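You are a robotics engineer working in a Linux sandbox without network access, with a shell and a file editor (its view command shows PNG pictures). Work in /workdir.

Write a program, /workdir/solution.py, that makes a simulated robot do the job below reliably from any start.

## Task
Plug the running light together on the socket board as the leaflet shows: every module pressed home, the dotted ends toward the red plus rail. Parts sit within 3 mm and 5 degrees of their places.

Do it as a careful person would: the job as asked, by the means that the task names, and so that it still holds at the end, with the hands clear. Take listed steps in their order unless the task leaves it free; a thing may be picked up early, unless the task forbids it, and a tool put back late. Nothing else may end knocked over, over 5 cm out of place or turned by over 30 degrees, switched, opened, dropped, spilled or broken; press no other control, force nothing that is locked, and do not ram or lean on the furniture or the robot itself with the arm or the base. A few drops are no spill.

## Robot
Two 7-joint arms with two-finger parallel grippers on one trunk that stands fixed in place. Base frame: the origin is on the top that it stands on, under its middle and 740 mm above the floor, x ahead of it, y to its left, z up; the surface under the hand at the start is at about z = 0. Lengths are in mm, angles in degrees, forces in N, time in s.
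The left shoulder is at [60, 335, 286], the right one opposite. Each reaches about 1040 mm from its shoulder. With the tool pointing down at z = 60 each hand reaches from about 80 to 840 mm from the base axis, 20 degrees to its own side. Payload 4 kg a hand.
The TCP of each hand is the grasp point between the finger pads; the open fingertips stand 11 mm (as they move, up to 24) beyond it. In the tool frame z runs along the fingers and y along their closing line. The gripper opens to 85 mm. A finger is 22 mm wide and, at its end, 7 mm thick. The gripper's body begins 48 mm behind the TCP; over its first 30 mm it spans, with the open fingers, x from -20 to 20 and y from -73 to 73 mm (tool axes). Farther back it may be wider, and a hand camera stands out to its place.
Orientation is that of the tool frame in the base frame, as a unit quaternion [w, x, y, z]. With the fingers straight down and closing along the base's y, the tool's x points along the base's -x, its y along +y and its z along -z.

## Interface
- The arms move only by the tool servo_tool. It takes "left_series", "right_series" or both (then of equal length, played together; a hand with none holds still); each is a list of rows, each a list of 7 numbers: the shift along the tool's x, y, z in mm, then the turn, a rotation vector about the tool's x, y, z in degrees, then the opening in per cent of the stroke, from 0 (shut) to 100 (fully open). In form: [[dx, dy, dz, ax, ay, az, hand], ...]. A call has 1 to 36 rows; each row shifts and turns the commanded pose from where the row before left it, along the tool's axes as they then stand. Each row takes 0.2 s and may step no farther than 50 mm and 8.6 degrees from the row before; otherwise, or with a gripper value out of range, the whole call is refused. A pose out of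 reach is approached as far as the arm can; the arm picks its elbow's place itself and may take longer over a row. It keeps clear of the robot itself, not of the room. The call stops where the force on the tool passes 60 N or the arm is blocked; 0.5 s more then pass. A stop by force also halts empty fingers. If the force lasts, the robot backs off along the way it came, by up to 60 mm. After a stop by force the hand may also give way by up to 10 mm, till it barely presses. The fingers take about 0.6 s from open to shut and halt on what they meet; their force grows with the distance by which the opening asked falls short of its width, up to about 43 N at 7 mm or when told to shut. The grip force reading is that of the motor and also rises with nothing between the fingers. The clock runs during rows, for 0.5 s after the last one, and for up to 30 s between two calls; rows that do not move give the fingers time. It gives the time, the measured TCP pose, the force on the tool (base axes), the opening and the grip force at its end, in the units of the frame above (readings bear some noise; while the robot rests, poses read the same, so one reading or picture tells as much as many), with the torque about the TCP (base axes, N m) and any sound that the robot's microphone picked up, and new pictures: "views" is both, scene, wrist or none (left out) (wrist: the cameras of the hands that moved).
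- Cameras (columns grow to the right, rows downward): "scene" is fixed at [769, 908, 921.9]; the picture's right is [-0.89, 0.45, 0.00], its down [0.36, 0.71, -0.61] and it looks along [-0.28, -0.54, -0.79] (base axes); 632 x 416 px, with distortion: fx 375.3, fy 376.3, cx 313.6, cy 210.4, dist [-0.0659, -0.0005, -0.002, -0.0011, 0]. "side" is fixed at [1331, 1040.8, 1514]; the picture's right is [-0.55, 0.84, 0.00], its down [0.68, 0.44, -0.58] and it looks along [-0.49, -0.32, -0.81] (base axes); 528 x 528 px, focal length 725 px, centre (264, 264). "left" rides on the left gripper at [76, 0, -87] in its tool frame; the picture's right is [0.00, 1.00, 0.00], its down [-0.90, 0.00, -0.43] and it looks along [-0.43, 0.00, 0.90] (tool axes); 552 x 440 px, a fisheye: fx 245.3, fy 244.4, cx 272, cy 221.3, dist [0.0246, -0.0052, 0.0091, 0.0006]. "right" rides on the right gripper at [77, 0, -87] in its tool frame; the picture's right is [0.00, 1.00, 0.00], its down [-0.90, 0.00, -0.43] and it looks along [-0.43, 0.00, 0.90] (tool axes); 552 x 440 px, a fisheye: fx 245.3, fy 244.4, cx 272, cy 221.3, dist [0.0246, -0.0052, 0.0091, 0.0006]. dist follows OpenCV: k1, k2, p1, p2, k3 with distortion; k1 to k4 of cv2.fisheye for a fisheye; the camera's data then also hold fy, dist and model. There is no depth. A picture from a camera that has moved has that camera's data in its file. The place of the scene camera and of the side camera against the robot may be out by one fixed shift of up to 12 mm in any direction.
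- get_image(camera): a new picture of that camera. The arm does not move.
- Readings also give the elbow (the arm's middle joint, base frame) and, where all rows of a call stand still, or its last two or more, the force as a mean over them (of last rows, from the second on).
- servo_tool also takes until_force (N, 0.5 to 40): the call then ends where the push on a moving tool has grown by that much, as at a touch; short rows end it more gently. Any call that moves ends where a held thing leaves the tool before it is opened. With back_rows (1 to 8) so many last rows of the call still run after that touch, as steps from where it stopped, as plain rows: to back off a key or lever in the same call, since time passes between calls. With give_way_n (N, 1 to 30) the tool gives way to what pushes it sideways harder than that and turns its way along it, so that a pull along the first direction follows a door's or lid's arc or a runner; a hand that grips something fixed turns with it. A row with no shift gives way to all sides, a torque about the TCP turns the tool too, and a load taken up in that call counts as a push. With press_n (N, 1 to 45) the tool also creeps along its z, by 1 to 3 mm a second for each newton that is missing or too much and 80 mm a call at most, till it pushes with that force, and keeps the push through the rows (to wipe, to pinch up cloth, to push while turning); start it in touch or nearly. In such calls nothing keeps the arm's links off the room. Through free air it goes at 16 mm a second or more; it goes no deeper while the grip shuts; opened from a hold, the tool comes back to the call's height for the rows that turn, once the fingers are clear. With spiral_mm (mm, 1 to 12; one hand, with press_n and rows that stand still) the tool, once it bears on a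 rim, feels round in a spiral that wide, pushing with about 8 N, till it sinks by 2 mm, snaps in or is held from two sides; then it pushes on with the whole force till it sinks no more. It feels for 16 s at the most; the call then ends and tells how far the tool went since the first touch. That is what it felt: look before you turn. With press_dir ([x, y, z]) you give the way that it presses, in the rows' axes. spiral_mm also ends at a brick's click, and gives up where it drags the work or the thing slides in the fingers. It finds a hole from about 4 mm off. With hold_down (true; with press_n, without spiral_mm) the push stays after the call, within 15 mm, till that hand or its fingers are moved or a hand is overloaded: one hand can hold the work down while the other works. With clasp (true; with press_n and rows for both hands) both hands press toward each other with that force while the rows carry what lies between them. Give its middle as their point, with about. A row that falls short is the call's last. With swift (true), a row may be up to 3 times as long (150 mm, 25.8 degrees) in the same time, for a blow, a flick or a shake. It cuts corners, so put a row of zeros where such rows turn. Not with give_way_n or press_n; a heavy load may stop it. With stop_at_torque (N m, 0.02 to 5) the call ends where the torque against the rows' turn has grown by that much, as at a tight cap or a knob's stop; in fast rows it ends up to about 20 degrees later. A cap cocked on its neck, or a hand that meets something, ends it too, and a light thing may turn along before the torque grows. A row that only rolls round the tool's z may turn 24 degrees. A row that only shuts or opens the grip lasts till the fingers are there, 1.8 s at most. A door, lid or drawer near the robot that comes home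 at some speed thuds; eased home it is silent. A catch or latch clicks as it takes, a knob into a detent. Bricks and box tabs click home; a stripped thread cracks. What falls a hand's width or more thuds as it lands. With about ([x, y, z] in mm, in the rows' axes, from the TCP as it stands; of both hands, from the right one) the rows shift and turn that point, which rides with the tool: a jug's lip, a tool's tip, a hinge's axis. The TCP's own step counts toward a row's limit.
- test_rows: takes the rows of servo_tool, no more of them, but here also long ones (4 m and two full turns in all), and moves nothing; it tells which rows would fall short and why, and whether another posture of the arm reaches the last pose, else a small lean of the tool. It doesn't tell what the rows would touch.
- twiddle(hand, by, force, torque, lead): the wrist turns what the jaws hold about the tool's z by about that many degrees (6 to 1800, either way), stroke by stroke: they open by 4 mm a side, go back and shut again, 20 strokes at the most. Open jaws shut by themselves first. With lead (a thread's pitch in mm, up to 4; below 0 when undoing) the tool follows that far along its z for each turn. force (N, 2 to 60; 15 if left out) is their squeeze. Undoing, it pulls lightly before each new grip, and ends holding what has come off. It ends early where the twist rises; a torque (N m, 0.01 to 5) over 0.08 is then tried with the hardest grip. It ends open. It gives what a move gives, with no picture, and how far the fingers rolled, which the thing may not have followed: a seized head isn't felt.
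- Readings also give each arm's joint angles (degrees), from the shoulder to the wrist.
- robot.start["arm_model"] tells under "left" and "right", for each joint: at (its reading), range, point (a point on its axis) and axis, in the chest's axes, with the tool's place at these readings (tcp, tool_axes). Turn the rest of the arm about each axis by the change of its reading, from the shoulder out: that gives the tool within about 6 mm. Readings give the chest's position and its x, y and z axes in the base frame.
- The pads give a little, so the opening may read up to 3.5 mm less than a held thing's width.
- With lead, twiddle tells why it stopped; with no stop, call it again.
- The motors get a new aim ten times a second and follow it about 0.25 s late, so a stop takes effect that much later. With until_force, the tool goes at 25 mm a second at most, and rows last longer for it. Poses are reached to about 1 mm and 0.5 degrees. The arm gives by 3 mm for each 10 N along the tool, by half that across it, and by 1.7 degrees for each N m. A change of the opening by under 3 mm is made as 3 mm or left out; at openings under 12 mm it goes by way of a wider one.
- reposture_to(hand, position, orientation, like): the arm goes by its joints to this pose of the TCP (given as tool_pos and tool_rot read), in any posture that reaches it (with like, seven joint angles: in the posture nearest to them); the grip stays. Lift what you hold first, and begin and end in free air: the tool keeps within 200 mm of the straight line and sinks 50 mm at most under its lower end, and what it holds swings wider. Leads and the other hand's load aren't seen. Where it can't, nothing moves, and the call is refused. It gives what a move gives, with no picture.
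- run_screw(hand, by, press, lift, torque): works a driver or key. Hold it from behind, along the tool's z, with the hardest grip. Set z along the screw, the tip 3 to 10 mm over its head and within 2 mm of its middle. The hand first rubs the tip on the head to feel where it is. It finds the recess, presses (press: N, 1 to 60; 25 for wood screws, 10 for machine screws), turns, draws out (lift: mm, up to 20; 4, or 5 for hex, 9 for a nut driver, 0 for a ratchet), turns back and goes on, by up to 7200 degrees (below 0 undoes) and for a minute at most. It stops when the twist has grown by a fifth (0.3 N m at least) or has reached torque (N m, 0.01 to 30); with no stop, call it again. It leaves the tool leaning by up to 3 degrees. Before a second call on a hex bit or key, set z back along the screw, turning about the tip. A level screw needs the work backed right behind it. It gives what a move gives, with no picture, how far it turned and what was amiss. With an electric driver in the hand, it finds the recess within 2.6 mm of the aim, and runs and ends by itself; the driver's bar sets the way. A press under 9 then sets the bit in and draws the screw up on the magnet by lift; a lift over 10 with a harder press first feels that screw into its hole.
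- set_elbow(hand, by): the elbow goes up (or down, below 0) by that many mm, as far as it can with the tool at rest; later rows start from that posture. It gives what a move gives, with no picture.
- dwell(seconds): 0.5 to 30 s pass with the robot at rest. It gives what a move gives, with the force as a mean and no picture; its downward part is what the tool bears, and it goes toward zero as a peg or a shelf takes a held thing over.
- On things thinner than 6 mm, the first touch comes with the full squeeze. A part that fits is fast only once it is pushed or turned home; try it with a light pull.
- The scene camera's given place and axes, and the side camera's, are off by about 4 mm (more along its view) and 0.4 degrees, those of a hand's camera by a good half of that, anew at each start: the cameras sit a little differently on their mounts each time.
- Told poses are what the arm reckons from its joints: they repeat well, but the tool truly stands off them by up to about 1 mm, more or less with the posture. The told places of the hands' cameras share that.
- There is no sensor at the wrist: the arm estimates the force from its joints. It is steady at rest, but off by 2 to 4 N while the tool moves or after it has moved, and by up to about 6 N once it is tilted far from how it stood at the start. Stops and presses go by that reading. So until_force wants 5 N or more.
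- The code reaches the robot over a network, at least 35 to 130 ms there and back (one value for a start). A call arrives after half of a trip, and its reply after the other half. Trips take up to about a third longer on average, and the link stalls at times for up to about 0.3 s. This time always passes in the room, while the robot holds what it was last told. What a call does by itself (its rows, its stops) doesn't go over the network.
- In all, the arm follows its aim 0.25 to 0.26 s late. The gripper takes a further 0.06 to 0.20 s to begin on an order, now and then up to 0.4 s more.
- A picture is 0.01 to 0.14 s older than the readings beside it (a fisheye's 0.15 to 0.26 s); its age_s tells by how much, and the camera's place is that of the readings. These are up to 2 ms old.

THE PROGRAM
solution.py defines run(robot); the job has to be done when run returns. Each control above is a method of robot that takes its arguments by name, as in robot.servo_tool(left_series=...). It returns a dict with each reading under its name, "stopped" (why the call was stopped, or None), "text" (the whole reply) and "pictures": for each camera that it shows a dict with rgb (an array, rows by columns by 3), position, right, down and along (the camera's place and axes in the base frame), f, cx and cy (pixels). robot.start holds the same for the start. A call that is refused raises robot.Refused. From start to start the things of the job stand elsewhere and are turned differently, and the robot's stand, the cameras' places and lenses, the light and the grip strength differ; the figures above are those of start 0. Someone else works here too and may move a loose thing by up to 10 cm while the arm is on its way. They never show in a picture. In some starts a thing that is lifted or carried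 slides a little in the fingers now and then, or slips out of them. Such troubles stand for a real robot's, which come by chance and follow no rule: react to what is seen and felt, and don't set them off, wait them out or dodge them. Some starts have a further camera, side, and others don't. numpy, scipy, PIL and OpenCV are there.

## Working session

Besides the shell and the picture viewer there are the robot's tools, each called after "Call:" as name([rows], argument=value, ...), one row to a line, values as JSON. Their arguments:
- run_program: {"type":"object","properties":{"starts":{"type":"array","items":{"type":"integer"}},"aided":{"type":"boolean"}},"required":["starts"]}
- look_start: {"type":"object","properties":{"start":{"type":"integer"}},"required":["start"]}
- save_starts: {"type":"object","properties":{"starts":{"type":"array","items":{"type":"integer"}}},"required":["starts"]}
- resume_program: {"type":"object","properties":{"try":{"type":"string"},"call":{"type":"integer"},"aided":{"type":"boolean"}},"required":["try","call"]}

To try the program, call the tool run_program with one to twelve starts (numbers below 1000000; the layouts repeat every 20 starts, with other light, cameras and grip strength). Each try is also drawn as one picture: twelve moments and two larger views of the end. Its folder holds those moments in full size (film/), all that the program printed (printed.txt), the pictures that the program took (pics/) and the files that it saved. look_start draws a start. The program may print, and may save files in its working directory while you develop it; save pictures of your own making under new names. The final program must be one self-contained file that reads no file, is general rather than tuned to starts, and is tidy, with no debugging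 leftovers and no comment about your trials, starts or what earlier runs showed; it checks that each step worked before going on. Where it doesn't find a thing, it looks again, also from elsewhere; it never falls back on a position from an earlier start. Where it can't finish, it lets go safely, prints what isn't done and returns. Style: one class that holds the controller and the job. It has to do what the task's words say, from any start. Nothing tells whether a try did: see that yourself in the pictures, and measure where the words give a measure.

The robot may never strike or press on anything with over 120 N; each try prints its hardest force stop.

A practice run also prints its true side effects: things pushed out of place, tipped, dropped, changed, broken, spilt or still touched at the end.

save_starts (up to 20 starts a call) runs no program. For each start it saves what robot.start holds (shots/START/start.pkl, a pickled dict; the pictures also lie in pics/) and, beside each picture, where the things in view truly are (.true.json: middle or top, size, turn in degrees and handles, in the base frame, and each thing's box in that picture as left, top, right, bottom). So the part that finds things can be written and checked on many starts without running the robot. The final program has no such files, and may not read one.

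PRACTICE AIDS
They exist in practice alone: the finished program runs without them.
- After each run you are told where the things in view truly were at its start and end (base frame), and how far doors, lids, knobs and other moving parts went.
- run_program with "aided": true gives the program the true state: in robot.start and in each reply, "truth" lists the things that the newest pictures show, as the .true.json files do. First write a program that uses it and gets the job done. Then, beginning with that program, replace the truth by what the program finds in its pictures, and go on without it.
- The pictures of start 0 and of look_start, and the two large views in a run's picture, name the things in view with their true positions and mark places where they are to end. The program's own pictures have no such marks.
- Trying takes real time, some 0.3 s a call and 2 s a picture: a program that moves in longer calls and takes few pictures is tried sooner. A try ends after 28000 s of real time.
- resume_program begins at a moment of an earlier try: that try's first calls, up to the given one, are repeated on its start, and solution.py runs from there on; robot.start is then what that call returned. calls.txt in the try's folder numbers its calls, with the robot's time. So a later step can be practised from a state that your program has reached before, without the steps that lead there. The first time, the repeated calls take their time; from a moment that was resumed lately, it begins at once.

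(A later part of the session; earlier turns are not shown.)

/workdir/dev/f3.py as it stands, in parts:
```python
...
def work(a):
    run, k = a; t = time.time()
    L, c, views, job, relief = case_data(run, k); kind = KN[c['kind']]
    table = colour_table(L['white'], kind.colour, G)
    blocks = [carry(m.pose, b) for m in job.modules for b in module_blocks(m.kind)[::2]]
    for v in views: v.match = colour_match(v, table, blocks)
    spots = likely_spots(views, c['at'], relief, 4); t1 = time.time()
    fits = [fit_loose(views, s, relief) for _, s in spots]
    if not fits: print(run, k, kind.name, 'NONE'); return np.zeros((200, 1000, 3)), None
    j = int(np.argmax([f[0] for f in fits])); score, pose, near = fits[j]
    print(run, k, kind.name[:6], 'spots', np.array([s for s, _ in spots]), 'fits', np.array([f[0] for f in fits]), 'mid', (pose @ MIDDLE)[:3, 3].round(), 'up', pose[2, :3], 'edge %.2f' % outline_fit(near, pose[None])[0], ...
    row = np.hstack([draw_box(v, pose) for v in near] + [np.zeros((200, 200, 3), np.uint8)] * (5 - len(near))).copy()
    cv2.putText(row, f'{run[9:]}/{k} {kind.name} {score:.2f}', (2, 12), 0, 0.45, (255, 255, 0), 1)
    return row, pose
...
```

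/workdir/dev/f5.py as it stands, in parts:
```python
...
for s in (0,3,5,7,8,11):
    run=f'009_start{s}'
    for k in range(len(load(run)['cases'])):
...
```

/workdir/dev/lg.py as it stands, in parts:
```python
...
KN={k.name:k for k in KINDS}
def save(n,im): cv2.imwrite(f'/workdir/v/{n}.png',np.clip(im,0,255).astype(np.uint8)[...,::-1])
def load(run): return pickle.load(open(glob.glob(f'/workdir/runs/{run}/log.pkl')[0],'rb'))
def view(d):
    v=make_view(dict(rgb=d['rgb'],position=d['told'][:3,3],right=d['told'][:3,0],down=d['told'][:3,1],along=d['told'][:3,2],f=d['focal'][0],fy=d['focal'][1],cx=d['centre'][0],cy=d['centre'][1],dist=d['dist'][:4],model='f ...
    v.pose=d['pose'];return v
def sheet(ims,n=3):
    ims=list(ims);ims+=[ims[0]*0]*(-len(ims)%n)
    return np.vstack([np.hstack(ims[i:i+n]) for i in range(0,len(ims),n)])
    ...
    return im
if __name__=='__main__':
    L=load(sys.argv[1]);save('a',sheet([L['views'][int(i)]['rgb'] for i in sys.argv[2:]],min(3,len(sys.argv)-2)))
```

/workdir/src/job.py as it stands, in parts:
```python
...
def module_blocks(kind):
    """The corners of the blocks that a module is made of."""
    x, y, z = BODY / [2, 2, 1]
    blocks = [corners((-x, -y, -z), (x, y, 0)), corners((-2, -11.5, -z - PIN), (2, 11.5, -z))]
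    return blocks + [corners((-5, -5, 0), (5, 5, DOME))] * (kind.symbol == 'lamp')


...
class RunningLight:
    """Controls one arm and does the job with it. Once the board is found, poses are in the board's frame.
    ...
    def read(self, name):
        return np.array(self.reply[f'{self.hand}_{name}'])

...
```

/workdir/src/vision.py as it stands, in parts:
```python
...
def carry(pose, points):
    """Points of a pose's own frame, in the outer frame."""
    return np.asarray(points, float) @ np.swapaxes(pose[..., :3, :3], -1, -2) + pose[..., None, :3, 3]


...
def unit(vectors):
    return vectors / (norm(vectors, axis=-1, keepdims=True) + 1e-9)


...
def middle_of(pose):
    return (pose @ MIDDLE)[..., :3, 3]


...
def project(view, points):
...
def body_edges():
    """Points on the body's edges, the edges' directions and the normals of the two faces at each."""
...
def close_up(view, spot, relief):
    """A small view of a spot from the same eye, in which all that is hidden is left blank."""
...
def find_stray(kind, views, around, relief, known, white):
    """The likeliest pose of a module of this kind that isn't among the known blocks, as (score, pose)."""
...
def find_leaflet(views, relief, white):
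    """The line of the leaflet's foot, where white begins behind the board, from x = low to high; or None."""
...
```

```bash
        raise RuntimeError(f'there is no way to take a {kind.name} to its place')

    def note(self, *things):
        pass

    def plug_in(self, kind):
        """One step of the leaflet: all modules of one kind."""
        for _ in range(kind.count + 12):
            if not self.free_places(kind):
                return
            try:
                self.get_clear() if self.held else None
                self.advance(kind)
            except (RuntimeError, self.robot.Refused) as trouble:
                print(f'{kind.name}: {trouble}')
                self.note('TROUBLE', str(trouble)[:120])
                if 'no way' in str(trouble):
                    return
                try:
                    self.get_clear()
                except (RuntimeError, self.robot.Refused) as trouble:
                    self.note('TROUBLE2', str(trouble)[:120])

    def do_job(self):
        self.find_board()
        self.calibrate()
        self.survey()
        self.note('board', self.board[:3, 3], turn_of(self.board), self.mount[:3, 3], turn_of(self.mount), len(self.modules))
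        for kind in KINDS:
            self.plug_in(kind)
        self.look_from((0, 20, 190), -90)
        print('open:', [place.kind.name for place in self.places if not place.module])
E
cat > footer.py <<'E'


def run(robot):
    import pickle, time, traceback
    np.set_printoptions(suppress=True, precision=2, linewidth=250)
    job = RunningLight(robot)
    notes = open('notes.txt', 'w')
    views = []
    t0 = time.process_time()
    rng = np.random.default_rng(int(robot.start['pictures']['left']['rgb'].astype(int).sum()))

    def note(*things):
        print(f"{job.reply['time']:.0f} v{len(views) - 1}", *(f'{t:.2f}' if isinstance(t, (float, np.floating)) else t for t in things), file=notes, flush=True)
    job.note = note
    look = job.look

    def logged():
        v = look()
        views.append(dict(rgb=v.rgb.astype(np.uint8), told=v.told, pose=v.pose, focal=v.focal, centre=v.centre, dist=v.dist, tool=job.tool(),
                          held=job.held and (job.held.module.kind.name, job.held.pose), board=job.board, joints=job.read('joint angles'),
                          modules=[(m.kind.name, m.pose) for m in job.modules], leaflet=vars(job.leaflet)))
        return v
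    job.look = logged

    servo, plug = job.servo, job.plug
    state = SimpleNamespace(drop=False, quiet=False)

    def dropping(poses, rest=0, until_force=None):
        if state.drop and job.held and len(poses) > 10 and not until_force:
            state.drop = False
            n = int(rng.integers(4, len(poses) + 1))
            rows = job.rows(poses + poses[-1:] * 3)[:n + 2]
            for r in rows[n - 1:]:
                r[6] = 100 * (job.held.grasp.width + 8) / 85
            for f in range(0, len(rows), 36):
                job.reply = robot.servo_tool(left_series=rows[f:f + 36])
            note('INJECTED', job.held.module.kind.name, job.tool()[:3, 3])
            raise RuntimeError('injected')
        return servo(poses, rest, until_force)
    job.servo = dropping

    def plugging(module, grasp, goal):
        state.drop = abs(module.pose[0, 3]) > 170 and not hasattr(module, 'had') and rng.random() < DROP_RATE
        module.had = True
        return plug(module, grasp, goal)
    plugging.__name__ = 'plug'
    job.plug = plugging
    stand_up = job.stand_up

    def standing(module, grasp, goal):
        module.had = True
        return stand_up(module, grasp, goal)
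    standing.__name__ = 'stand_up'
    job.stand_up = standing
    import builtins
    real_print = builtins.print
    globals()['print'] = lambda *a, **k: real_print(*a, **k) if 'file' in k or str(a[0]).startswith('open') or not DROP_RATE else None
    try:
        job.do_job()
    except Exception:
        traceback.print_exc(); note('CRASH', traceback.format_exc())
    note('cpu', time.process_time() - t0)
    pickle.dump(dict(views=views, modules=[(m.kind.name, m.pose) for m in job.modules], board=job.board, white=job.white, racks=job.racks, slots=job.slots), open('log.pkl', 'wb'))
E
cat > build.sh <<'E'
# usage: build.sh [drop rate]
cd /workdir/src; (cat vision.py job.py footer.py; echo; echo "DROP_RATE = ${1:-0}") > ../solution.py; cat vision.py job.py > lib.py; python3 -c "
import lib,time
t=time.time(); print(len(lib.grasps(0.0)),len(lib.grasps(10.0)),time.time()-t)"
E
sh build.sh 0.2
```

```text
21132 16452 1.0047180652618408
```

```bash
cd /workdir/dev; cat >> lg.py <<'E'
def draw_module(v, pose, n=160):
    im = cv2.resize(np.clip(v.rgb * (0.6 + 0.4 * v.seen[..., None]), 0, 255).astype(np.uint8), (n, n), interpolation=cv2.INTER_CUBIC); z = n / len(v.rgb)
    pts, al, f, s = body_edges(); eye = carry(inv(pose), v.pose[None, :3, 3])[0]
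    m = (np.sum(f * (eye - pts), 1) > 0) | (np.sum(s * (eye - pts), 1) > 0)
    px=lambda P:[tuple(np.round((p + .5) * z - .5).astype(int)) for p in project(v, carry(pose, P))]
    for p in px(pts[m]): cv2.circle(im, p, 0, (0, 255, 0), -1)
    for p in px([(0,-9.5,-45),(0,9.5,-45)]): cv2.circle(im, p, 2, (255, 0, 255), -1)
    if eye[2]>0: cv2.circle(im, px([(0,12,0)])[0], 2, (0,255,255), -1)
    return im
E
python3 - <<'E'
s=open('/workdir/dev/lg.py').read()
a=s.index("if __name__"); b=s.index("def draw_module")
open('/workdir/dev/lg.py','w').write(s[:a]+s[b:]+s[a:b])
E
cat > f6.py <<'E'
from lg import *
import time, multiprocessing as mp
def work(a):
    run,k=a; L=load(run); c=L['cases'][k]; views=[]; t=time.time()
    for i in c['views']:
        v = view(L['views'][i]); v.tool = L['views'][i]['tool']; views.append(v)
    job = RunningLight(SimpleNamespace(start={})); job.racks = L['racks']; kind=KN[c['kind']]
    job.modules = [SimpleNamespace(kind=KN[n], pose=p) for n, p in c['modules']]
    job.leaflet=find_leaflet(views,job.relief(surroundings=False),L['white']) or job.leaflet
    relief=job.relief()
    known=[carry(m.pose,b) for m in job.modules for b in module_blocks(m.kind)[::2]]
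    score,pose=find_stray(kind,views,c['at'],relief,known,L['white'])
    if pose is None: print(run,k,'none'); return np.zeros((160,480,3),np.uint8)
    near=[close_up(v,middle_of(pose),relief) for v in views]
    near.sort(key=lambda v:-v.seen.mean())
    top=max(near,key=lambda v:unit(carry(inv(pose),v.pose[None,:3,3])[0])[2]*(v.seen.mean()>.4))
    row=np.hstack([draw_module(v,pose) for v in (near[0],near[1],top)]).copy()
    cv2.putText(row, f'{run[9:]}/{k} {kind.name} {score:.2f}', (2, 12), 0, 0.45, (255, 255, 0), 1)
    return row
if __name__=='__main__':
    cv2.setNumThreads(1)
    jobs = [(f'009_start{s}', k) for s in (0,3,5,7,8,11) for k in range(len(load(f'009_start{s}')['cases']))]
    save('a',sheet(mp.Pool(2).map(work,jobs,1),4))
E
time OMP_NUM_THREADS=1 OPENBLAS_NUM_THREADS=1 python3 f6.py
```

```text
real	1m29.757s
user	2m54.198s
sys	0m1.380s
```

View /workdir/v/a.png

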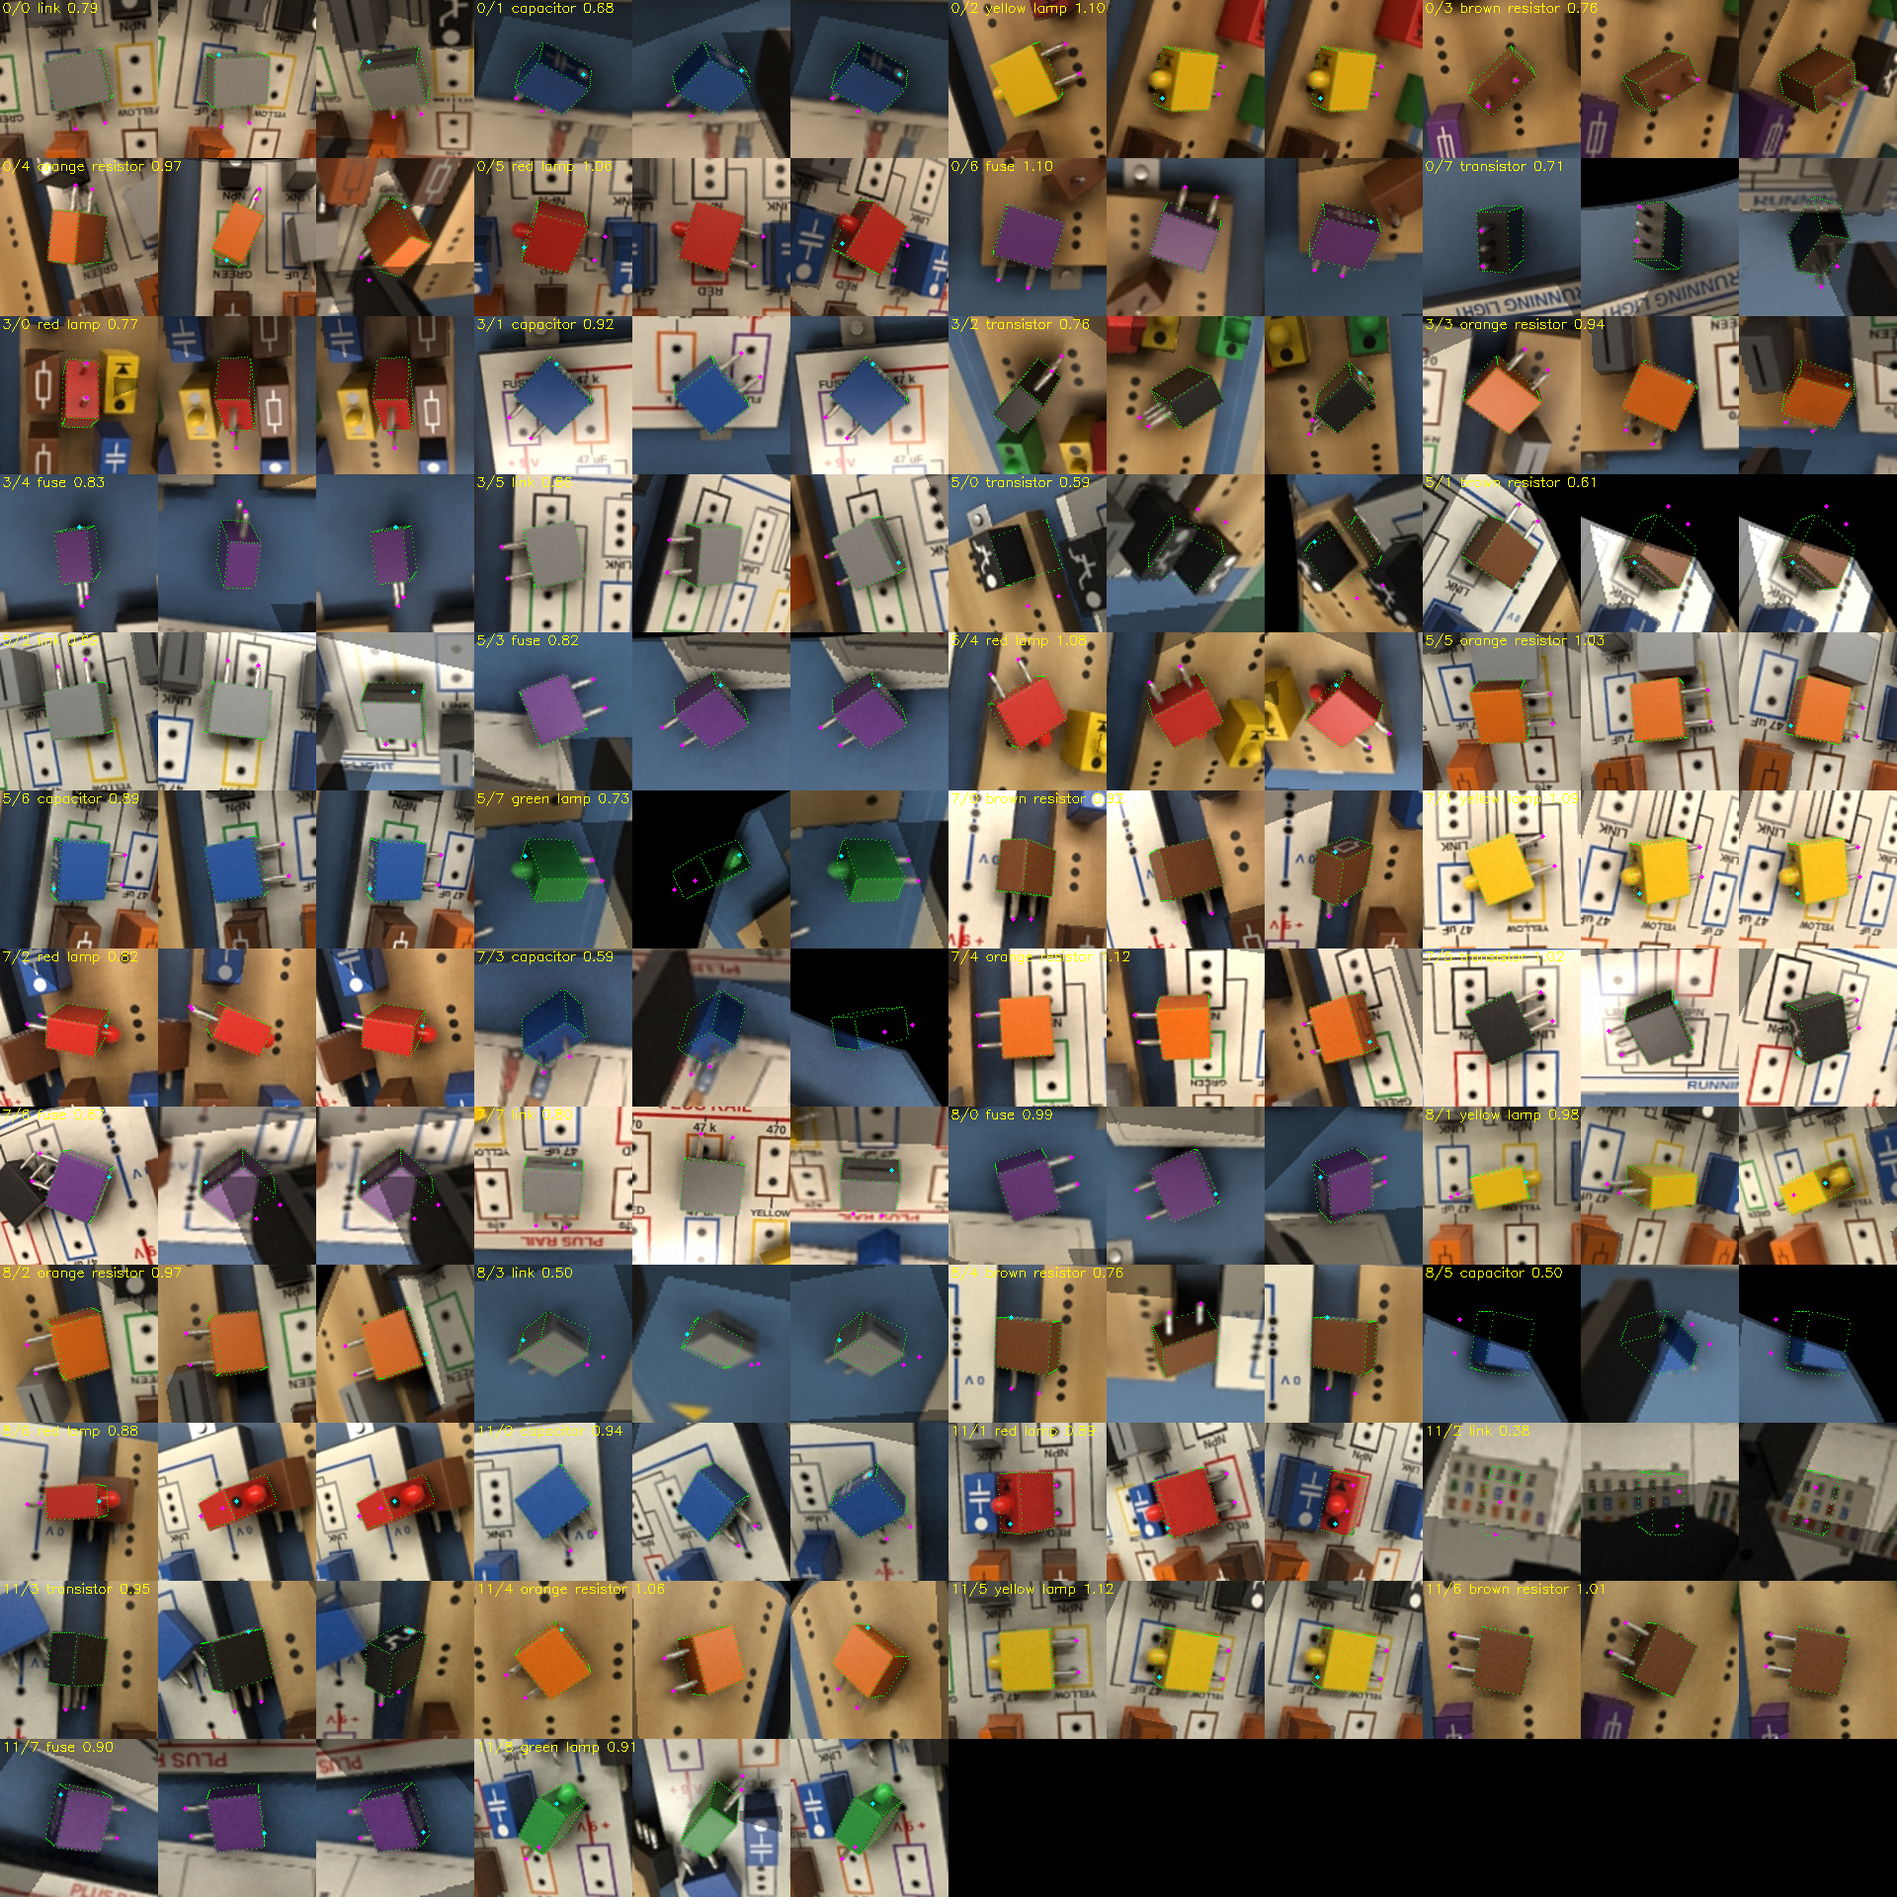

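Call:
run_program(starts=[0,3])

```text
start 0: the program ran to its end; ended at 1784 s after 911 calls; force stops 0; side effects: none; picture: runs/010_start0/film.png
truly, at the start (base frame, mm): fuse module middle [759.0, 502.0, 28.0], turned -135.0 degrees; orange resistor module middle [406.0, 221.0, 28.0], turned -135.0 degrees; brown resistor module middle [687.0, 575.0, 28.0], turned -135.0 degrees; capacitor module middle [755.0, 570.0, 28.0], turned -135.0 degrees; red lamp module middle [683.0, 642.0, 33.0], turned 45.0 degrees; link module middle [338.0, 225.0, 28.0], turned -135.0 degrees; transistor module middle [374.0, 189.0, 28.0], turned -135.0 degrees; orange resistor module middle [401.0, 289.0, 28.0], turned -135.0 degrees; brown resistor module middle [333.0, 293.0, 28.0], turned -135.0 degrees; capacitor module middle [715.0, 674.0, 28.0], turned 45.0 degrees; yellow lamp module middle [719.0, 606.0, 33.0], turned -135.0 degrees; link module middle [437.0, 253.0, 28.0], turned -135.0 degrees; transistor module middle [365.0, 325.0, 28.0], turned -135.0 degrees; orange resistor module middle [302.0, 261.0, 28.0], turned -135.0 degrees; brown resistor module middle [723.0, 538.0, 28.0], turned -135.0 degrees; capacitor module middle [651.0, 611.0, 28.0], turned -135.0 degrees
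truly, at the end (base frame, mm): fuse module middle [696.0, 471.0, 32.0], turned 45.0 degrees; orange resistor module middle [664.0, 439.0, 32.0], turned -135.0 degrees; brown resistor module middle [632.0, 407.0, 32.0], turned -135.0 degrees; capacitor module middle [562.0, 414.0, 32.0], turned -135.0 degrees; red lamp module middle [527.0, 854.0, 10.0], turned 128.0 degrees; link module middle [588.0, 515.0, 32.0], turned -135.0 degrees; transistor module middle [492.0, 420.0, 32.0], turned -135.0 degrees; orange resistor module middle [601.0, 375.0, 32.0], turned 45.0 degrees; brown resistor module middle [505.0, 280.0, 32.0], turned -135.0 degrees; capacitor module middle [499.0, 350.0, 32.0], turned -135.0 degrees; yellow lamp module middle [530.0, 382.0, 37.0], turned -135.0 degrees; link module middle [524.0, 452.0, 32.0], turned -135.0 degrees; transistor module middle [428.0, 356.0, 32.0], turned -135.0 degrees; orange resistor module middle [537.0, 312.0, 32.0], turned -135.0 degrees; brown resistor module middle [568.0, 344.0, 32.0], turned -135.0 degrees; capacitor module middle [626.0, 477.0, 32.0], turned -135.0 degrees
open: ['red lamp']

start 3: the program ran to its end; ended at 1420 s after 769 calls; force stops 0; side effects: none; picture: runs/010_start3/film.png
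truly, at the start (base frame, mm): fuse module middle [759.0, 502.0, 28.0], turned -135.0 degrees; orange resistor module middle [406.0, 221.0, 28.0], turned -135.0 degrees; brown resistor module middle [687.0, 575.0, 28.0], turned -135.0 degrees; capacitor module middle [755.0, 570.0, 28.0], turned -135.0 degrees; red lamp module middle [683.0, 642.0, 33.0], turned 45.0 degrees; link module middle [338.0, 225.0, 28.0], turned -135.0 degrees; transistor module middle [374.0, 189.0, 28.0], turned -135.0 degrees; orange resistor module middle [401.0, 289.0, 28.0], turned -135.0 degrees; brown resistor module middle [333.0, 293.0, 28.0], turned -135.0 degrees; capacitor module middle [715.0, 674.0, 28.0], turned 45.0 degrees; yellow lamp module middle [719.0, 606.0, 33.0], turned -135.0 degrees; link module middle [437.0, 253.0, 28.0], turned -135.0 degrees; transistor module middle [365.0, 325.0, 28.0], turned -135.0 degrees; orange resistor module middle [302.0, 261.0, 28.0], turned -135.0 degrees; brown resistor module middle [723.0, 538.0, 28.0], turned -135.0 degrees; capacitor module middle [651.0, 611.0, 28.0], turned -135.0 degrees
truly, at the end (base frame, mm): fuse module middle [696.0, 471.0, 32.0], turned 45.0 degrees; orange resistor module middle [664.0, 439.0, 32.0], turned 45.0 degrees; brown resistor module middle [632.0, 407.0, 32.0], turned -135.0 degrees; capacitor module middle [562.0, 414.0, 32.0], turned -135.0 degrees; red lamp module middle [594.0, 445.0, 37.0], turned -135.0 degrees; link module middle [460.0, 388.0, 32.0], turned -135.0 degrees; transistor module middle [492.0, 420.0, 32.0], turned -135.0 degrees; orange resistor module middle [600.0, 375.0, 32.0], turned -135.0 degrees; brown resistor module middle [505.0, 280.0, 32.0], turned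 45.0 degrees; capacitor module middle [499.0, 350.0, 32.0], turned -135.0 degrees; yellow lamp module middle [530.0, 382.0, 37.0], turned -135.0 degrees; link module middle [588.0, 516.0, 32.0], turned -135.0 degrees; transistor module middle [429.0, 356.0, 32.0], turned -135.0 degrees; orange resistor module middle [537.0, 312.0, 32.0], turned -135.0 degrees; brown resistor module middle [569.0, 344.0, 32.0], turned -135.0 degrees; capacitor module middle [626.0, 477.0, 32.0], turned -135.0 degrees
open: []
```

```bash
cd /workdir/runs; cat > ../dev/brief.sh <<'E'
# brief.sh RUN : recovery story
grep -hE "INJECTED|TROUBLE|stray|plan (stand_up|take_aside|plug None|make_room)|stood|CRASH|Error|cpu|elbow" /workdir/runs/$1/notes.txt | sed -e 's/array(//g; s/np.float64(\([0-9]*\)[0-9.e-]*)/\1/g; s/  */ /g' | cut -c1-${2:-150}
E
sh ../dev/brief.sh 010_start0; echo; sh ../dev/brief.sh 010_start3
```

```text
30 v4 elbow [-24.6 33.1 -17.1 90.3 11. 58.2 49. ] 3.99 None
94 v12 INJECTED orange resistor [124. 30.89 100.94]
94 v12 TROUBLE injected
119 v17 stray orange resistor [124.14 30.75 101.04] 1.03 ([135.39, -10.31, 9.14]), [ 1. , 0.01, -0.02]))
119 v17 plan stand_up ((180, 55), 48, [90., 54., 30.]), 35, 55)
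153 v17 elbow [ 47.3 41.1 14.8 124.8 85.4 44.6 -160.9] 3.52 None
163 v19 stood [-0.13 0.12 4.5 ] True None
185 v19 elbow [-33.2 36.3 -57.2 120.8 43.3 46.5 173.4] 43.66 None
249 v25 elbow [ -4.8 50.1 12. 62.6 -9.9 68. -118.8] 2.01 None
300 v31 INJECTED brown resistor [133.9 53.51 101.24]
300 v31 TROUBLE injected
327 v35 elbow [ 6.6 47. -15.5 78.7 20.8 75.1 17.2] 5.09 None
328 v36 stray brown resistor [133.97 53.59 101.24] 0.95 ([123.46, 80.32, 9.43]), [1. , 0.02, 0.01]))
328 v36 plan stand_up None
328 v36 plan take_aside ((180, 90), 48, [ -60. , -205. , -15.5]), 1, 0)
372 v38 elbow [-27. 51.5 13.4 64.3 -11.4 65.4 -94.9] 2.51 None
387 v41 stray brown resistor [ -61.05 -204.79 -14.11] 1.13 ([ -60.87, -189.76, -14.54]), [ 1. , 0. , -0.02]))
387 v41 plan stand_up ((180, 55), 48, [135., 54., 30.]), 35, 55)
420 v41 elbow [ 33.4 41.2 -14. 124.8 -96.4 -64.8 16.6] 4.81 None
430 v43 stood [-0.01 -0.11 3.11] False None
442 v43 elbow [ -4.6 34.3 -16.2 102.1 -167.3 -45.7 27.2] 4.01 None
463 v45 elbow [ -29.3 63.6 -27.1 42.1 -155.3 -78.4 56.2] 12.80 None
478 v46 elbow [ -15.7 46.2 -15.4 72.6 -167.6 -62.5 44.2] 4.59 None
494 v48 elbow [ -15.7 47.5 -14.8 74.1 -167.8 -59.3 44.4] 4.59 None
514 v50 elbow [ -11.7 38.8 -16.9 88.1 -167. -55.4 35.9] 4.92 None
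532 v52 elbow [ -11.9 39.3 -15.4 91.6 -168.5 -49.2 37.3] 4.27 None
539 v53 elbow [ -30.5 58.6 -14.2 49.9 -167.1 -72.8 64. ] 4.22 None
555 v54 elbow [ -21.1 47.1 -13.2 70.4 -169.1 -63.6 52. ] 3.59 None
571 v56 elbow [ -21.6 48.2 -12.8 72.4 -169.9 -59.9 53.2] 3.45 None
577 v57 elbow [ -33.2 72.2 -43.3 27.8 -152.2 -79.5 61. ] 23.79 None
594 v58 elbow [ -37.4 37.5 -30.3 97.8 -172.1 -41. 53.3] 14.25 None
611 v60 elbow [ -36. 38.7 -27.4 99.5 -174.1 -37.3 55.7] 12.59 None
624 v61 elbow [ -43.9 73.8 -34.2 24. -171.8 -80.4 -101.4] 13.72 None
647 v62 elbow [ -1.5 44.7 -16.7 82.5 -154.9 -77.9 21.4] 5.58 None
675 v65 elbow [ -41.6 75.6 -36. 22.4 -174.4 -78.3 -102.7] 14.74 None
692 v66 elbow [ -57.6 34.3 -52.7 128. -175.6 -13.1 -124.9] 35.50 None
709 v68 elbow [ -57.3 38.9 -53.9 129.1 -150.1 -10.2 -148.7] 46.42 None
724 v69 elbow [ -29.1 70.2 -23.1 25.3 -162.8 -84.4 64.7] 7.03 None
741 v70 elbow [ -21.1 33.2 -17.9 99.8 -171.8 -45.2 45.5] 4.59 None
768 v74 elbow [ -21. 35.1 -17.6 101.1 -171. -42.2 45.5] 4.84 None
782 v75 elbow [ -30.9 67.4 -18.8 30.9 -162.6 -83.2 -113.3] 5.38 None
795 v76 INJECTED red lamp [-207.49 -61.19 101.54]
795 v76 TROUBLE injected
800 v76 elbow [ -29. 59.4 -14.8 44.1 -166.8 -77.8 -81.1] 4.06 None
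811 v76 elbow [ -25.4 62. -15.2 36.6 -166.8 -82.4 61.7] 4.00 None
817 v77 elbow [ -24.5 46.4 -15.1 76.7 -167. -58.4 52.4] 4.65 None
826 v79 elbow [ -48.9 58.5 -32.1 59.1 -171.3 -62. 73.2] 20.87 None
838 v81 stray red lamp [-207.49 -61.33 101.74] 0 False
851 v81 elbow [ -21. 65.5 -15.8 29.1 -165.4 -80.2 58.1] 3.66 None
857 v82 elbow [ -18.4 52.6 -13.1 63. -168.4 -65.5 50.7] 3.64 None
867 v84 elbow [ -40.6 62.9 -29.4 47.2 -172.1 -67. 69.5] 16.06 None
879 v86 stray red lamp [-230 0 0] 0 False
892 v86 elbow [ -34.1 60.5 -16.9 40.5 -165.5 -80.5 68.5] 4.94 None
898 v87 elbow [ -33.1 44.5 -13.5 80.3 -168.2 -56.5 61.8] 3.65 None
907 v89 elbow [ -55.2 60. -29.6 54.3 -173.8 -67.3 82.4] 17.37 None
919 v91 stray red lamp [-230 -150 0] 0 False
932 v91 elbow [ -12.8 67.7 -18.4 27.2 -161.4 -68.4 48.9] 4.92 None
938 v92 elbow [ -7.2 66.4 -15.5 32.3 -165.9 -82.3 44. ] 4.00 None
948 v94 elbow [ -27.5 72.7 -39.2 25.7 -159.8 -76.2 59.1] 18.94 None
961 v96 stray red lamp [-230 130 0] 0 False
975 v96 elbow [ -15.6 40.7 -16.5 82.6 -167.5 -58.3 41.4] 4.78 None
980 v97 elbow [ -8.9 33.6 -18.7 104.4 -165.1 -44.1 27.5] 5.09 None
987 v98 elbow [ -20.4 55.3 -17. 57.5 -164.8 -69.1 49.6] 5.86 None
993 v99 elbow [ -48.3 40.1 -37.5 103.1 -171.2 -34.6 57.7] 23.81 None
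1005 v101 stray red lamp [0 0 0] 0 False
1018 v101 elbow [ -36.8 33. -23.8 99.3 -163.8 -51.1 50.8] 7.70 None
1028 v103 elbow [ -34.3 47.1 -15.1 75.3 -167. -59.4 62.2] 4.84 None
1034 v104 elbow [ -70.5 37.9 -39.7 109.4 -174.6 -37.1 78.7] 25.04 None
1046 v106 stray red lamp [ 0 -150 0] 0 False
1059 v106 elbow [ -3. 52.3 -14.9 57.8 -167.8 -71.4 34.5] 4.38 None
1065 v107 elbow [ 5.3 43.9 -13.2 81.6 -169.2 -55.8 23.8] 3.59 None
1071 v108 elbow [ -7.9 67.6 -16.4 29.7 -164.3 -81.6 45.1] 4.08 None
1077 v109 elbow [ -27.1 43.5 -28.1 90.8 -175.3 -36.8 49.4] 14.91 None
1089 v111 stray red lamp [ 0 130 0] 0 False
1103 v111 elbow [ -3.9 26.1 -27.3 112. -163.6 -45.8 12.4] 6.89 None
1112 v113 elbow [ -8.8 34.5 -15.7 101.6 -167.8 -45.4 32.2] 3.79 None
1118 v114 elbow [ -39.6 23.2 -45.7 138.9 -161.4 -10.3 25.2] 14.58 None
1130 v116 stray red lamp [230 0 0] 0 False
1142 v116 elbow [ -35.9 15.5 -43.4 132.5 -161.9 -37.4 23.8] 6.10 None
1150 v117 elbow [ -37.1 35.5 -84. 144.9 -126.2 -45.4 -44.2] 67.77 None
1159 v118 elbow [ -36.1 27.4 -28.6 119.4 -158.9 -37.6 38.4] 8.24 None
1164 v119 elbow [ -85.8 24.6 -62.3 144.9 -165.1 -18.3 58.2] 25.08 None
1176 v121 stray red lamp [ 230 -150 0] 0 False
1189 v121 elbow [ 12.2 37.7 -18.2 89. -166.5 -55.8 10.4] 5.44 None
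1195 v122 elbow [ 25.5 35.8 -15.8 98.9 -167.2 -46.8 -2.3] 4.14 None
1201 v123 elbow [ 3.4 45.5 -13.9 78.6 -168.6 -57.5 25.4] 4.10 None
1207 v124 elbow [ -13.9 30. -35.4 122. -155.5 -16.4 7.4] 14.46 None
1219 v126 stray red lamp [230 130 0] 0 False
1219 v126 TROUBLE there is no way to take a red lamp to its place
1232 v126 elbow [ -2.1 21.7 -29.1 129.7 -160.1 -32.7 3.1] 5.99 None
1244 v127 INJECTED link [ 89.36 -53.26 101.14]
1244 v127 TROUBLE injected
1258 v129 elbow [ -22.5 42.6 -15.9 85. -166.7 -54.3 48. ] 4.88 None
1264 v130 elbow [ -59.7 32.9 -45.5 122.6 -168.6 -24.6 55.6] 26.00 None
1275 v132 stray link [ 89.22 -53.26 101.24] 0.65 ([ 73. , -56.41, 9.23]), [ 1. , 0.01, -0.02]))
1275 v132 plan stand_up ((180, 60), 48, [-90., -54., 30.]), 30, 59)
1299 v132 elbow [ -28.5 53.8 -26.3 74. -170. -85.3 155.1] 15.45 None
1325 v134 stood [-0.46 0.25 4.93] True None
1337 v134 elbow [ -9.1 23.5 -28.3 126.2 -160.7 -34.2 12.1] 6.41 None
1367 v137 elbow [ -22.5 29.9 -18.9 111.6 -166.1 -39.8 40.1] 4.51 None
1384 v139 elbow [ -24. 35.2 -14.3 94.5 -169.5 -51.6 50.9] 3.22 None
1402 v141 elbow [ -26.5 37.1 -17.1 96.8 -167.5 -47.2 49.5] 4.94 None
1407 v142 elbow [ -26.7 45.6 -13.1 78. -169.3 -57.6 56.9] 3.57 None
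1424 v143 elbow [ -26.5 45.4 -13.4 78.4 -168.3 -57.3 55.7] 3.69 None
1473 v149 elbow [ -23.6 31.5 -17.5 102.2 -167.7 -48.3 45.5] 4.07 None
1490 v151 elbow [ -23.7 33.1 -16.2 104.4 -168.6 -43.4 47. ] 3.82 None
1500 v152 elbow [ -20.9 68.6 -14.9 29.2 -157.7 -70.5 147.1] 3.56 None
1521 v153 elbow [ -28.5 49.7 -15.6 67.5 -175.2 -77.6 -29.7] 5.14 None
1550 v156 elbow [ -28.2 49.7 -15. 71.5 -174.7 -71.9 -30. ] 4.95 None
1559 v157 elbow [ -22.6 66.2 -18.4 33.9 -171.9 -76. -121.4] 5.54 None
1578 v158 INJECTED fuse [-138.83 58.24 102.34]
1578 v158 TROUBLE injected
1583 v158 elbow [ -13. 63.6 -15. 35.4 -160. -88.1 39.1] 3.77 None
1588 v158 elbow [ -14.1 62.1 -16.9 36.9 -165. -82.3 49.2] 4.83 None
1594 v159 elbow [ -9.5 47.8 -13.1 73. -168.9 -60.3 39.7] 3.76 None
1604 v161 elbow [ -36.7 53. -27.8 69.9 -175.1 -51.7 62.8] 16.37 None
1616 v163 stray fuse [-138.76 58.31 102.24] 0.89 ([-128.03, 177.11, -13.84]), [ 1. , -0. , -0.01]))
1631 v163 elbow [ -7.5 66.6 -27.8 29.9 -153.1 -76.6 38.8] 10.26 None
1637 v164 elbow [ 1.6 58.4 -11.1 48.7 -170.3 -73.6 35. ] 2.59 None
1647 v166 elbow [ -23.8 58.8 -27.2 56.1 -172.2 -56.5 52.6] 15.05 None
1659 v168 stray fuse [-128.03 177.11 -13.84] 1.06 ([-128.1 , 177.56, -14.66]), [ 1. , 0.02, -0.02]))
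1659 v168 plan stand_up ((180, 60), 48, [-247.16, 76.65, 25. ]), 31, 59)
1676 v168 elbow [ -26.1 73.5 -39.6 30.9 -173.3 -78.2 87.4] 22.28 None
1701 v170 stood [-0.03 -0.28 0.6 ] False None
1782 v179 elbow [ 4.8 33.5 21.6 79.1 -12.6 69.8 -116.9] 4.78 None
1784 v180 cpu 98.20

30 v4 elbow [-25.8 33.2 -19.1 90.5 12.3 58.3 48. ] 4.94 None
124 v16 INJECTED orange resistor [181.9 -18.05 102.21]
124 v16 TROUBLE injected
149 v21 stray orange resistor [181.98 -17.84 101.81] 1.10 ([177.26, -39.88, 7.83]), [0.99, 0.04, 0.1 ]))
149 v21 plan stand_up ((180, 40), 48, [ 0., 54., 30.]), 44, 39)
174 v21 elbow [ 24.5 34. 13.1 114. 69.6 28.6 -122.1] 1.92 None
195 v25 stood [-1.21 -0.15 6.67] True None
215 v25 elbow [-15.4 33. -45.9 117.9 34.7 43.2 173. ] 26.44 None
259 v29 elbow [ 4.5 42.7 16.6 83.5 -13.9 55.6 -118.8] 4.05 None
287 v32 INJECTED brown resistor [135.44 54.25 102.21]
287 v32 TROUBLE injected
313 v36 elbow [ 7. 44.5 -14.7 76.8 18.7 78.9 18.7] 4.34 None
315 v37 stray brown resistor [135.58 54.25 102.31] 0.83 ([ 74.58, 126.37, -14.8 ]), [-1. , 0.01, -0.01]))
350 v42 stray brown resistor [ 74.58 126.37 -14.8 ] 0.98 ([ 74.48, 126.6 , -14.9 ]), [-1. , -0.01, -0.02]))
350 v42 plan stand_up None
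350 v42 plan take_aside ((180, -75), 48, [ -60. , -205. , -15.5]), 16, 14)
377 v42 elbow [-54.6 37.5 -19. 97.9 -4.6 44.6 87.4] 6.06 None
399 v42 elbow [-17.6 35.2 19. 92.5 -13.2 54.5 -93.9] 4.30 None
420 v47 stray brown resistor [ -60.42 -205.35 -14.54] 1.00 ([ -59.79, -190.28, -14.66]), [ 1. , 0.01, -0.02]))
420 v47 plan stand_up ((180, 55), 48, [135., 54., 30.]), 36, 55)
449 v47 elbow [ 33.6 41.6 -14.2 125.3 -95.8 -65.3 15.7] 5.13 None
459 v49 stood [0.15 0.26 3.85] True None
470 v49 elbow [ -5.4 34.2 -17.2 102.6 -166.5 -45.2 26.3] 4.61 None
492 v51 elbow [ -26.4 61.5 -15.5 43.3 -166. -76.4 60. ] 4.70 None
506 v52 elbow [ -16.3 46.5 -16.6 72.2 -166.6 -63.1 43.6] 5.49 None
524 v54 elbow [ -14.7 47.2 -12.3 74.2 -170.4 -59. 46.4] 3.29 None
530 v55 elbow [ -20.8 66.5 -14.4 32.1 -166.5 -82.3 58.1] 3.53 None
547 v56 elbow [ -9.8 38.2 -13.7 88.4 -169.6 -54.7 37.6] 3.27 None
563 v58 elbow [ -11.7 39.5 -15.6 91.4 -167.7 -49.8 36.8] 4.56 None
570 v59 elbow [ -31. 58.3 -14.9 50.7 -167. -72.3 63.7] 4.50 None
583 v60 elbow [ -20.9 47. -12.5 70.3 -169.8 -63.8 52.7] 3.25 None
602 v63 elbow [ -22.5 48.7 -15.3 71.9 -167.1 -60.8 50.9] 5.00 None
608 v64 elbow [ -31.6 70.4 -31.5 28.4 -164. -78.1 63.9] 13.22 None
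622 v65 elbow [ -37.1 37.3 -29.5 98.3 -172.9 -40.3 54.3] 13.45 None
639 v67 elbow [ -37.9 39.1 -29.4 99.8 -173.2 -37. 55.6] 14.43 None
652 v68 elbow [ -44.3 73.8 -35.8 24.6 -170.2 -80. -101.8] 15.24 None
676 v69 elbow [ -1.1 44.1 -15.7 83.2 -155.5 -77.3 21.9] 5.04 None
720 v75 elbow [ -45.7 76.4 -43.4 26.6 -172.5 -75.1 -101.1] 23.27 None
737 v76 elbow [ -65.3 40.4 -60. 130.7 -157.6 -8.9 -138.9] 57.61 None
755 v79 elbow [ -61.7 41.8 -55.1 131.4 -155.6 -5.4 -139. ] 54.20 None
770 v80 elbow [ -33.5 74.8 -56.6 24.7 -130.8 -88.7 57.9] 34.75 None
782 v81 INJECTED yellow lamp [ 45.16 -2.1 100.41]
782 v81 TROUBLE injected
787 v81 elbow [ -20.6 32.9 -16.8 100.2 -173. -44.8 47. ] 4.00 None
798 v83 elbow [ -17.7 49.8 -13.1 69. -168.6 -62.6 48.8] 3.74 None
804 v84 elbow [ -49.7 36.8 -40.6 111.6 -169. -29.5 52.7] 24.95 None
816 v86 stray yellow lamp [ 45.16 -2.1 100.31] 0.93 ([141.09, -38.02, 9.89]), [-1., 0., -0.]))
830 v86 elbow [ -14.9 27.8 -23.9 108.5 -165.2 -46.8 28.2] 6.12 None
839 v88 elbow [ -18.4 38.7 -15.7 92.9 -167. -50.2 42.5] 4.38 None
845 v89 elbow [ -57.5 30. -49. 130. -164.6 -19.1 45.5] 25.14 None
857 v91 stray yellow lamp [141.09 -38.02 9.89] 1.02 ([141.17, -38.01, 9.66]), [-1. , -0.01, 0.02]))
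857 v91 plan stand_up None
857 v91 plan take_aside ((-90, 90, 'pins'), 68, [ -70.61, -200.61, -15.5 ]), 1, 0)
870 v91 elbow [ -16.6 27.9 -22. 117.8 -160.7 -36.6 6.5] 5.36 None
892 v91 elbow [ -41.8 38.1 -14.7 95.7 -167.7 -47.6 21.6] 3.85 None
899 v91 elbow [ -38.5 37. -14.7 89.1 -169.2 -55.4 65.5] 3.53 None
908 v93 elbow [ -39.2 53.7 -13.9 60.6 -168.1 -66.9 71.1] 4.12 None
914 v94 elbow [ -72.3 43.8 -36.7 95.1 -173.6 -47.1 84.8] 25.44 None
925 v96 stray yellow lamp [ -70.66 -201.05 -14.04] 1.14 ([ -59.5 , -190.41, -14.26]), [-1. , -0.01, -0.01]))
925 v96 plan stand_up ((0, 45), 48, [45., 0., 30.]), 45, 45)
942 v96 elbow [ -67.3 69.6 -43.4 56.7 -175.1 -92.5 125.8] 42.80 None
964 v96 elbow [ -30.5 69.2 -37.3 46.1 -173. -107.3 -41.5] 26.59 None
977 v98 stood [-0.57 -1.03 5.46] True None
982 v98 elbow [ -29.8 70.6 -34.1 46.1 -174.6 -105.6 -39.7] 23.10 None
992 v98 elbow [ -19. 37.1 -19.5 97.4 -164.4 -48.1 37.8] 6.22 None
1006 v99 elbow [ -16.1 36.3 -14.8 97.7 -168.2 -47.1 41.1] 3.61 None
1019 v100 elbow [ -30. 66.8 -15.1 31.1 -165.9 -83. -112.5] 3.64 None
1043 v101 elbow [ -23.5 43.3 -20.2 79.6 -164. -60. 45.2] 7.49 None
1062 v103 elbow [ -19.8 44.4 -13.8 80.6 -168.1 -56.8 48.1] 3.96 None
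1115 v109 elbow [ -25.8 35.3 -16.8 94.9 -167.9 -51.5 49.3] 4.28 None
1132 v111 elbow [ -24.6 36.7 -14.7 96.8 -168.6 -47.4 50.2] 3.63 None
1150 v113 elbow [ -27.1 44.1 -14.8 76.6 -167.8 -60.8 55.3] 4.27 None
1175 v117 elbow [ -28.7 45.1 -14.7 79.4 -169.5 -56. 57.5] 4.28 None
1190 v119 INJECTED transistor [151.11 -59.53 101.91]
1190 v119 TROUBLE injected
1203 v121 elbow [ -21. 36.5 -16.8 97.7 -166.3 -47.6 43. ] 4.70 None
1209 v122 elbow [ -62. 28.9 -50.5 133. -165.5 -18.4 48.4] 24.77 None
1220 v124 stray transistor [151.39 -59.68 101.61] 0.89 ([178.61, -75.61, 2.58]), [-0.58, -0.24, 0.78]))
1220 v124 plan stand_up ((0, 25), 48, [135., -54., 30.]), 18, 24)
1246 v124 elbow [ -37.4 42.9 -36.7 95.9 -171.2 -67.9 -45.4] 24.25 None
1258 v126 stood [-0.29 0.29 5.68] True None
1263 v126 elbow [ -32. 40.2 -28.2 98.9 -175.1 -62.4 -41.4] 14.02 None
1272 v126 elbow [ 5.9 25.4 -24. 121.6 -162.9 -36.4 2.7] 5.69 None
1286 v127 elbow [ -23.4 31.2 -16.9 102.8 -168.2 -47.4 45.9] 3.72 None
1302 v129 elbow [ -23.9 32.9 -16.1 104.9 -168.8 -42.8 47.2] 3.80 None
1326 v132 elbow [ -21. 68.4 -13.9 29.9 -159. -69.9 147.4] 3.18 None
1347 v133 elbow [ -28.8 49.3 -15.9 68.9 -174.8 -76.2 -29.9] 5.18 None
1364 v135 elbow [ -28. 50.2 -14.4 70.2 -175.3 -73.3 -29.5] 4.48 None
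1373 v136 elbow [ -22.4 66.2 -18.7 33.9 -171.2 -76.2 -121.5] 5.78 None
1397 v137 elbow [ -12.3 63.1 -14.4 36.7 -159.3 -87.8 47.8] 3.50 None
1419 v141 elbow [ -18.4 34.2 -18.5 78.3 -168.9 -69.2 44. ] 4.52 None
1420 v142 cpu 87.86
```

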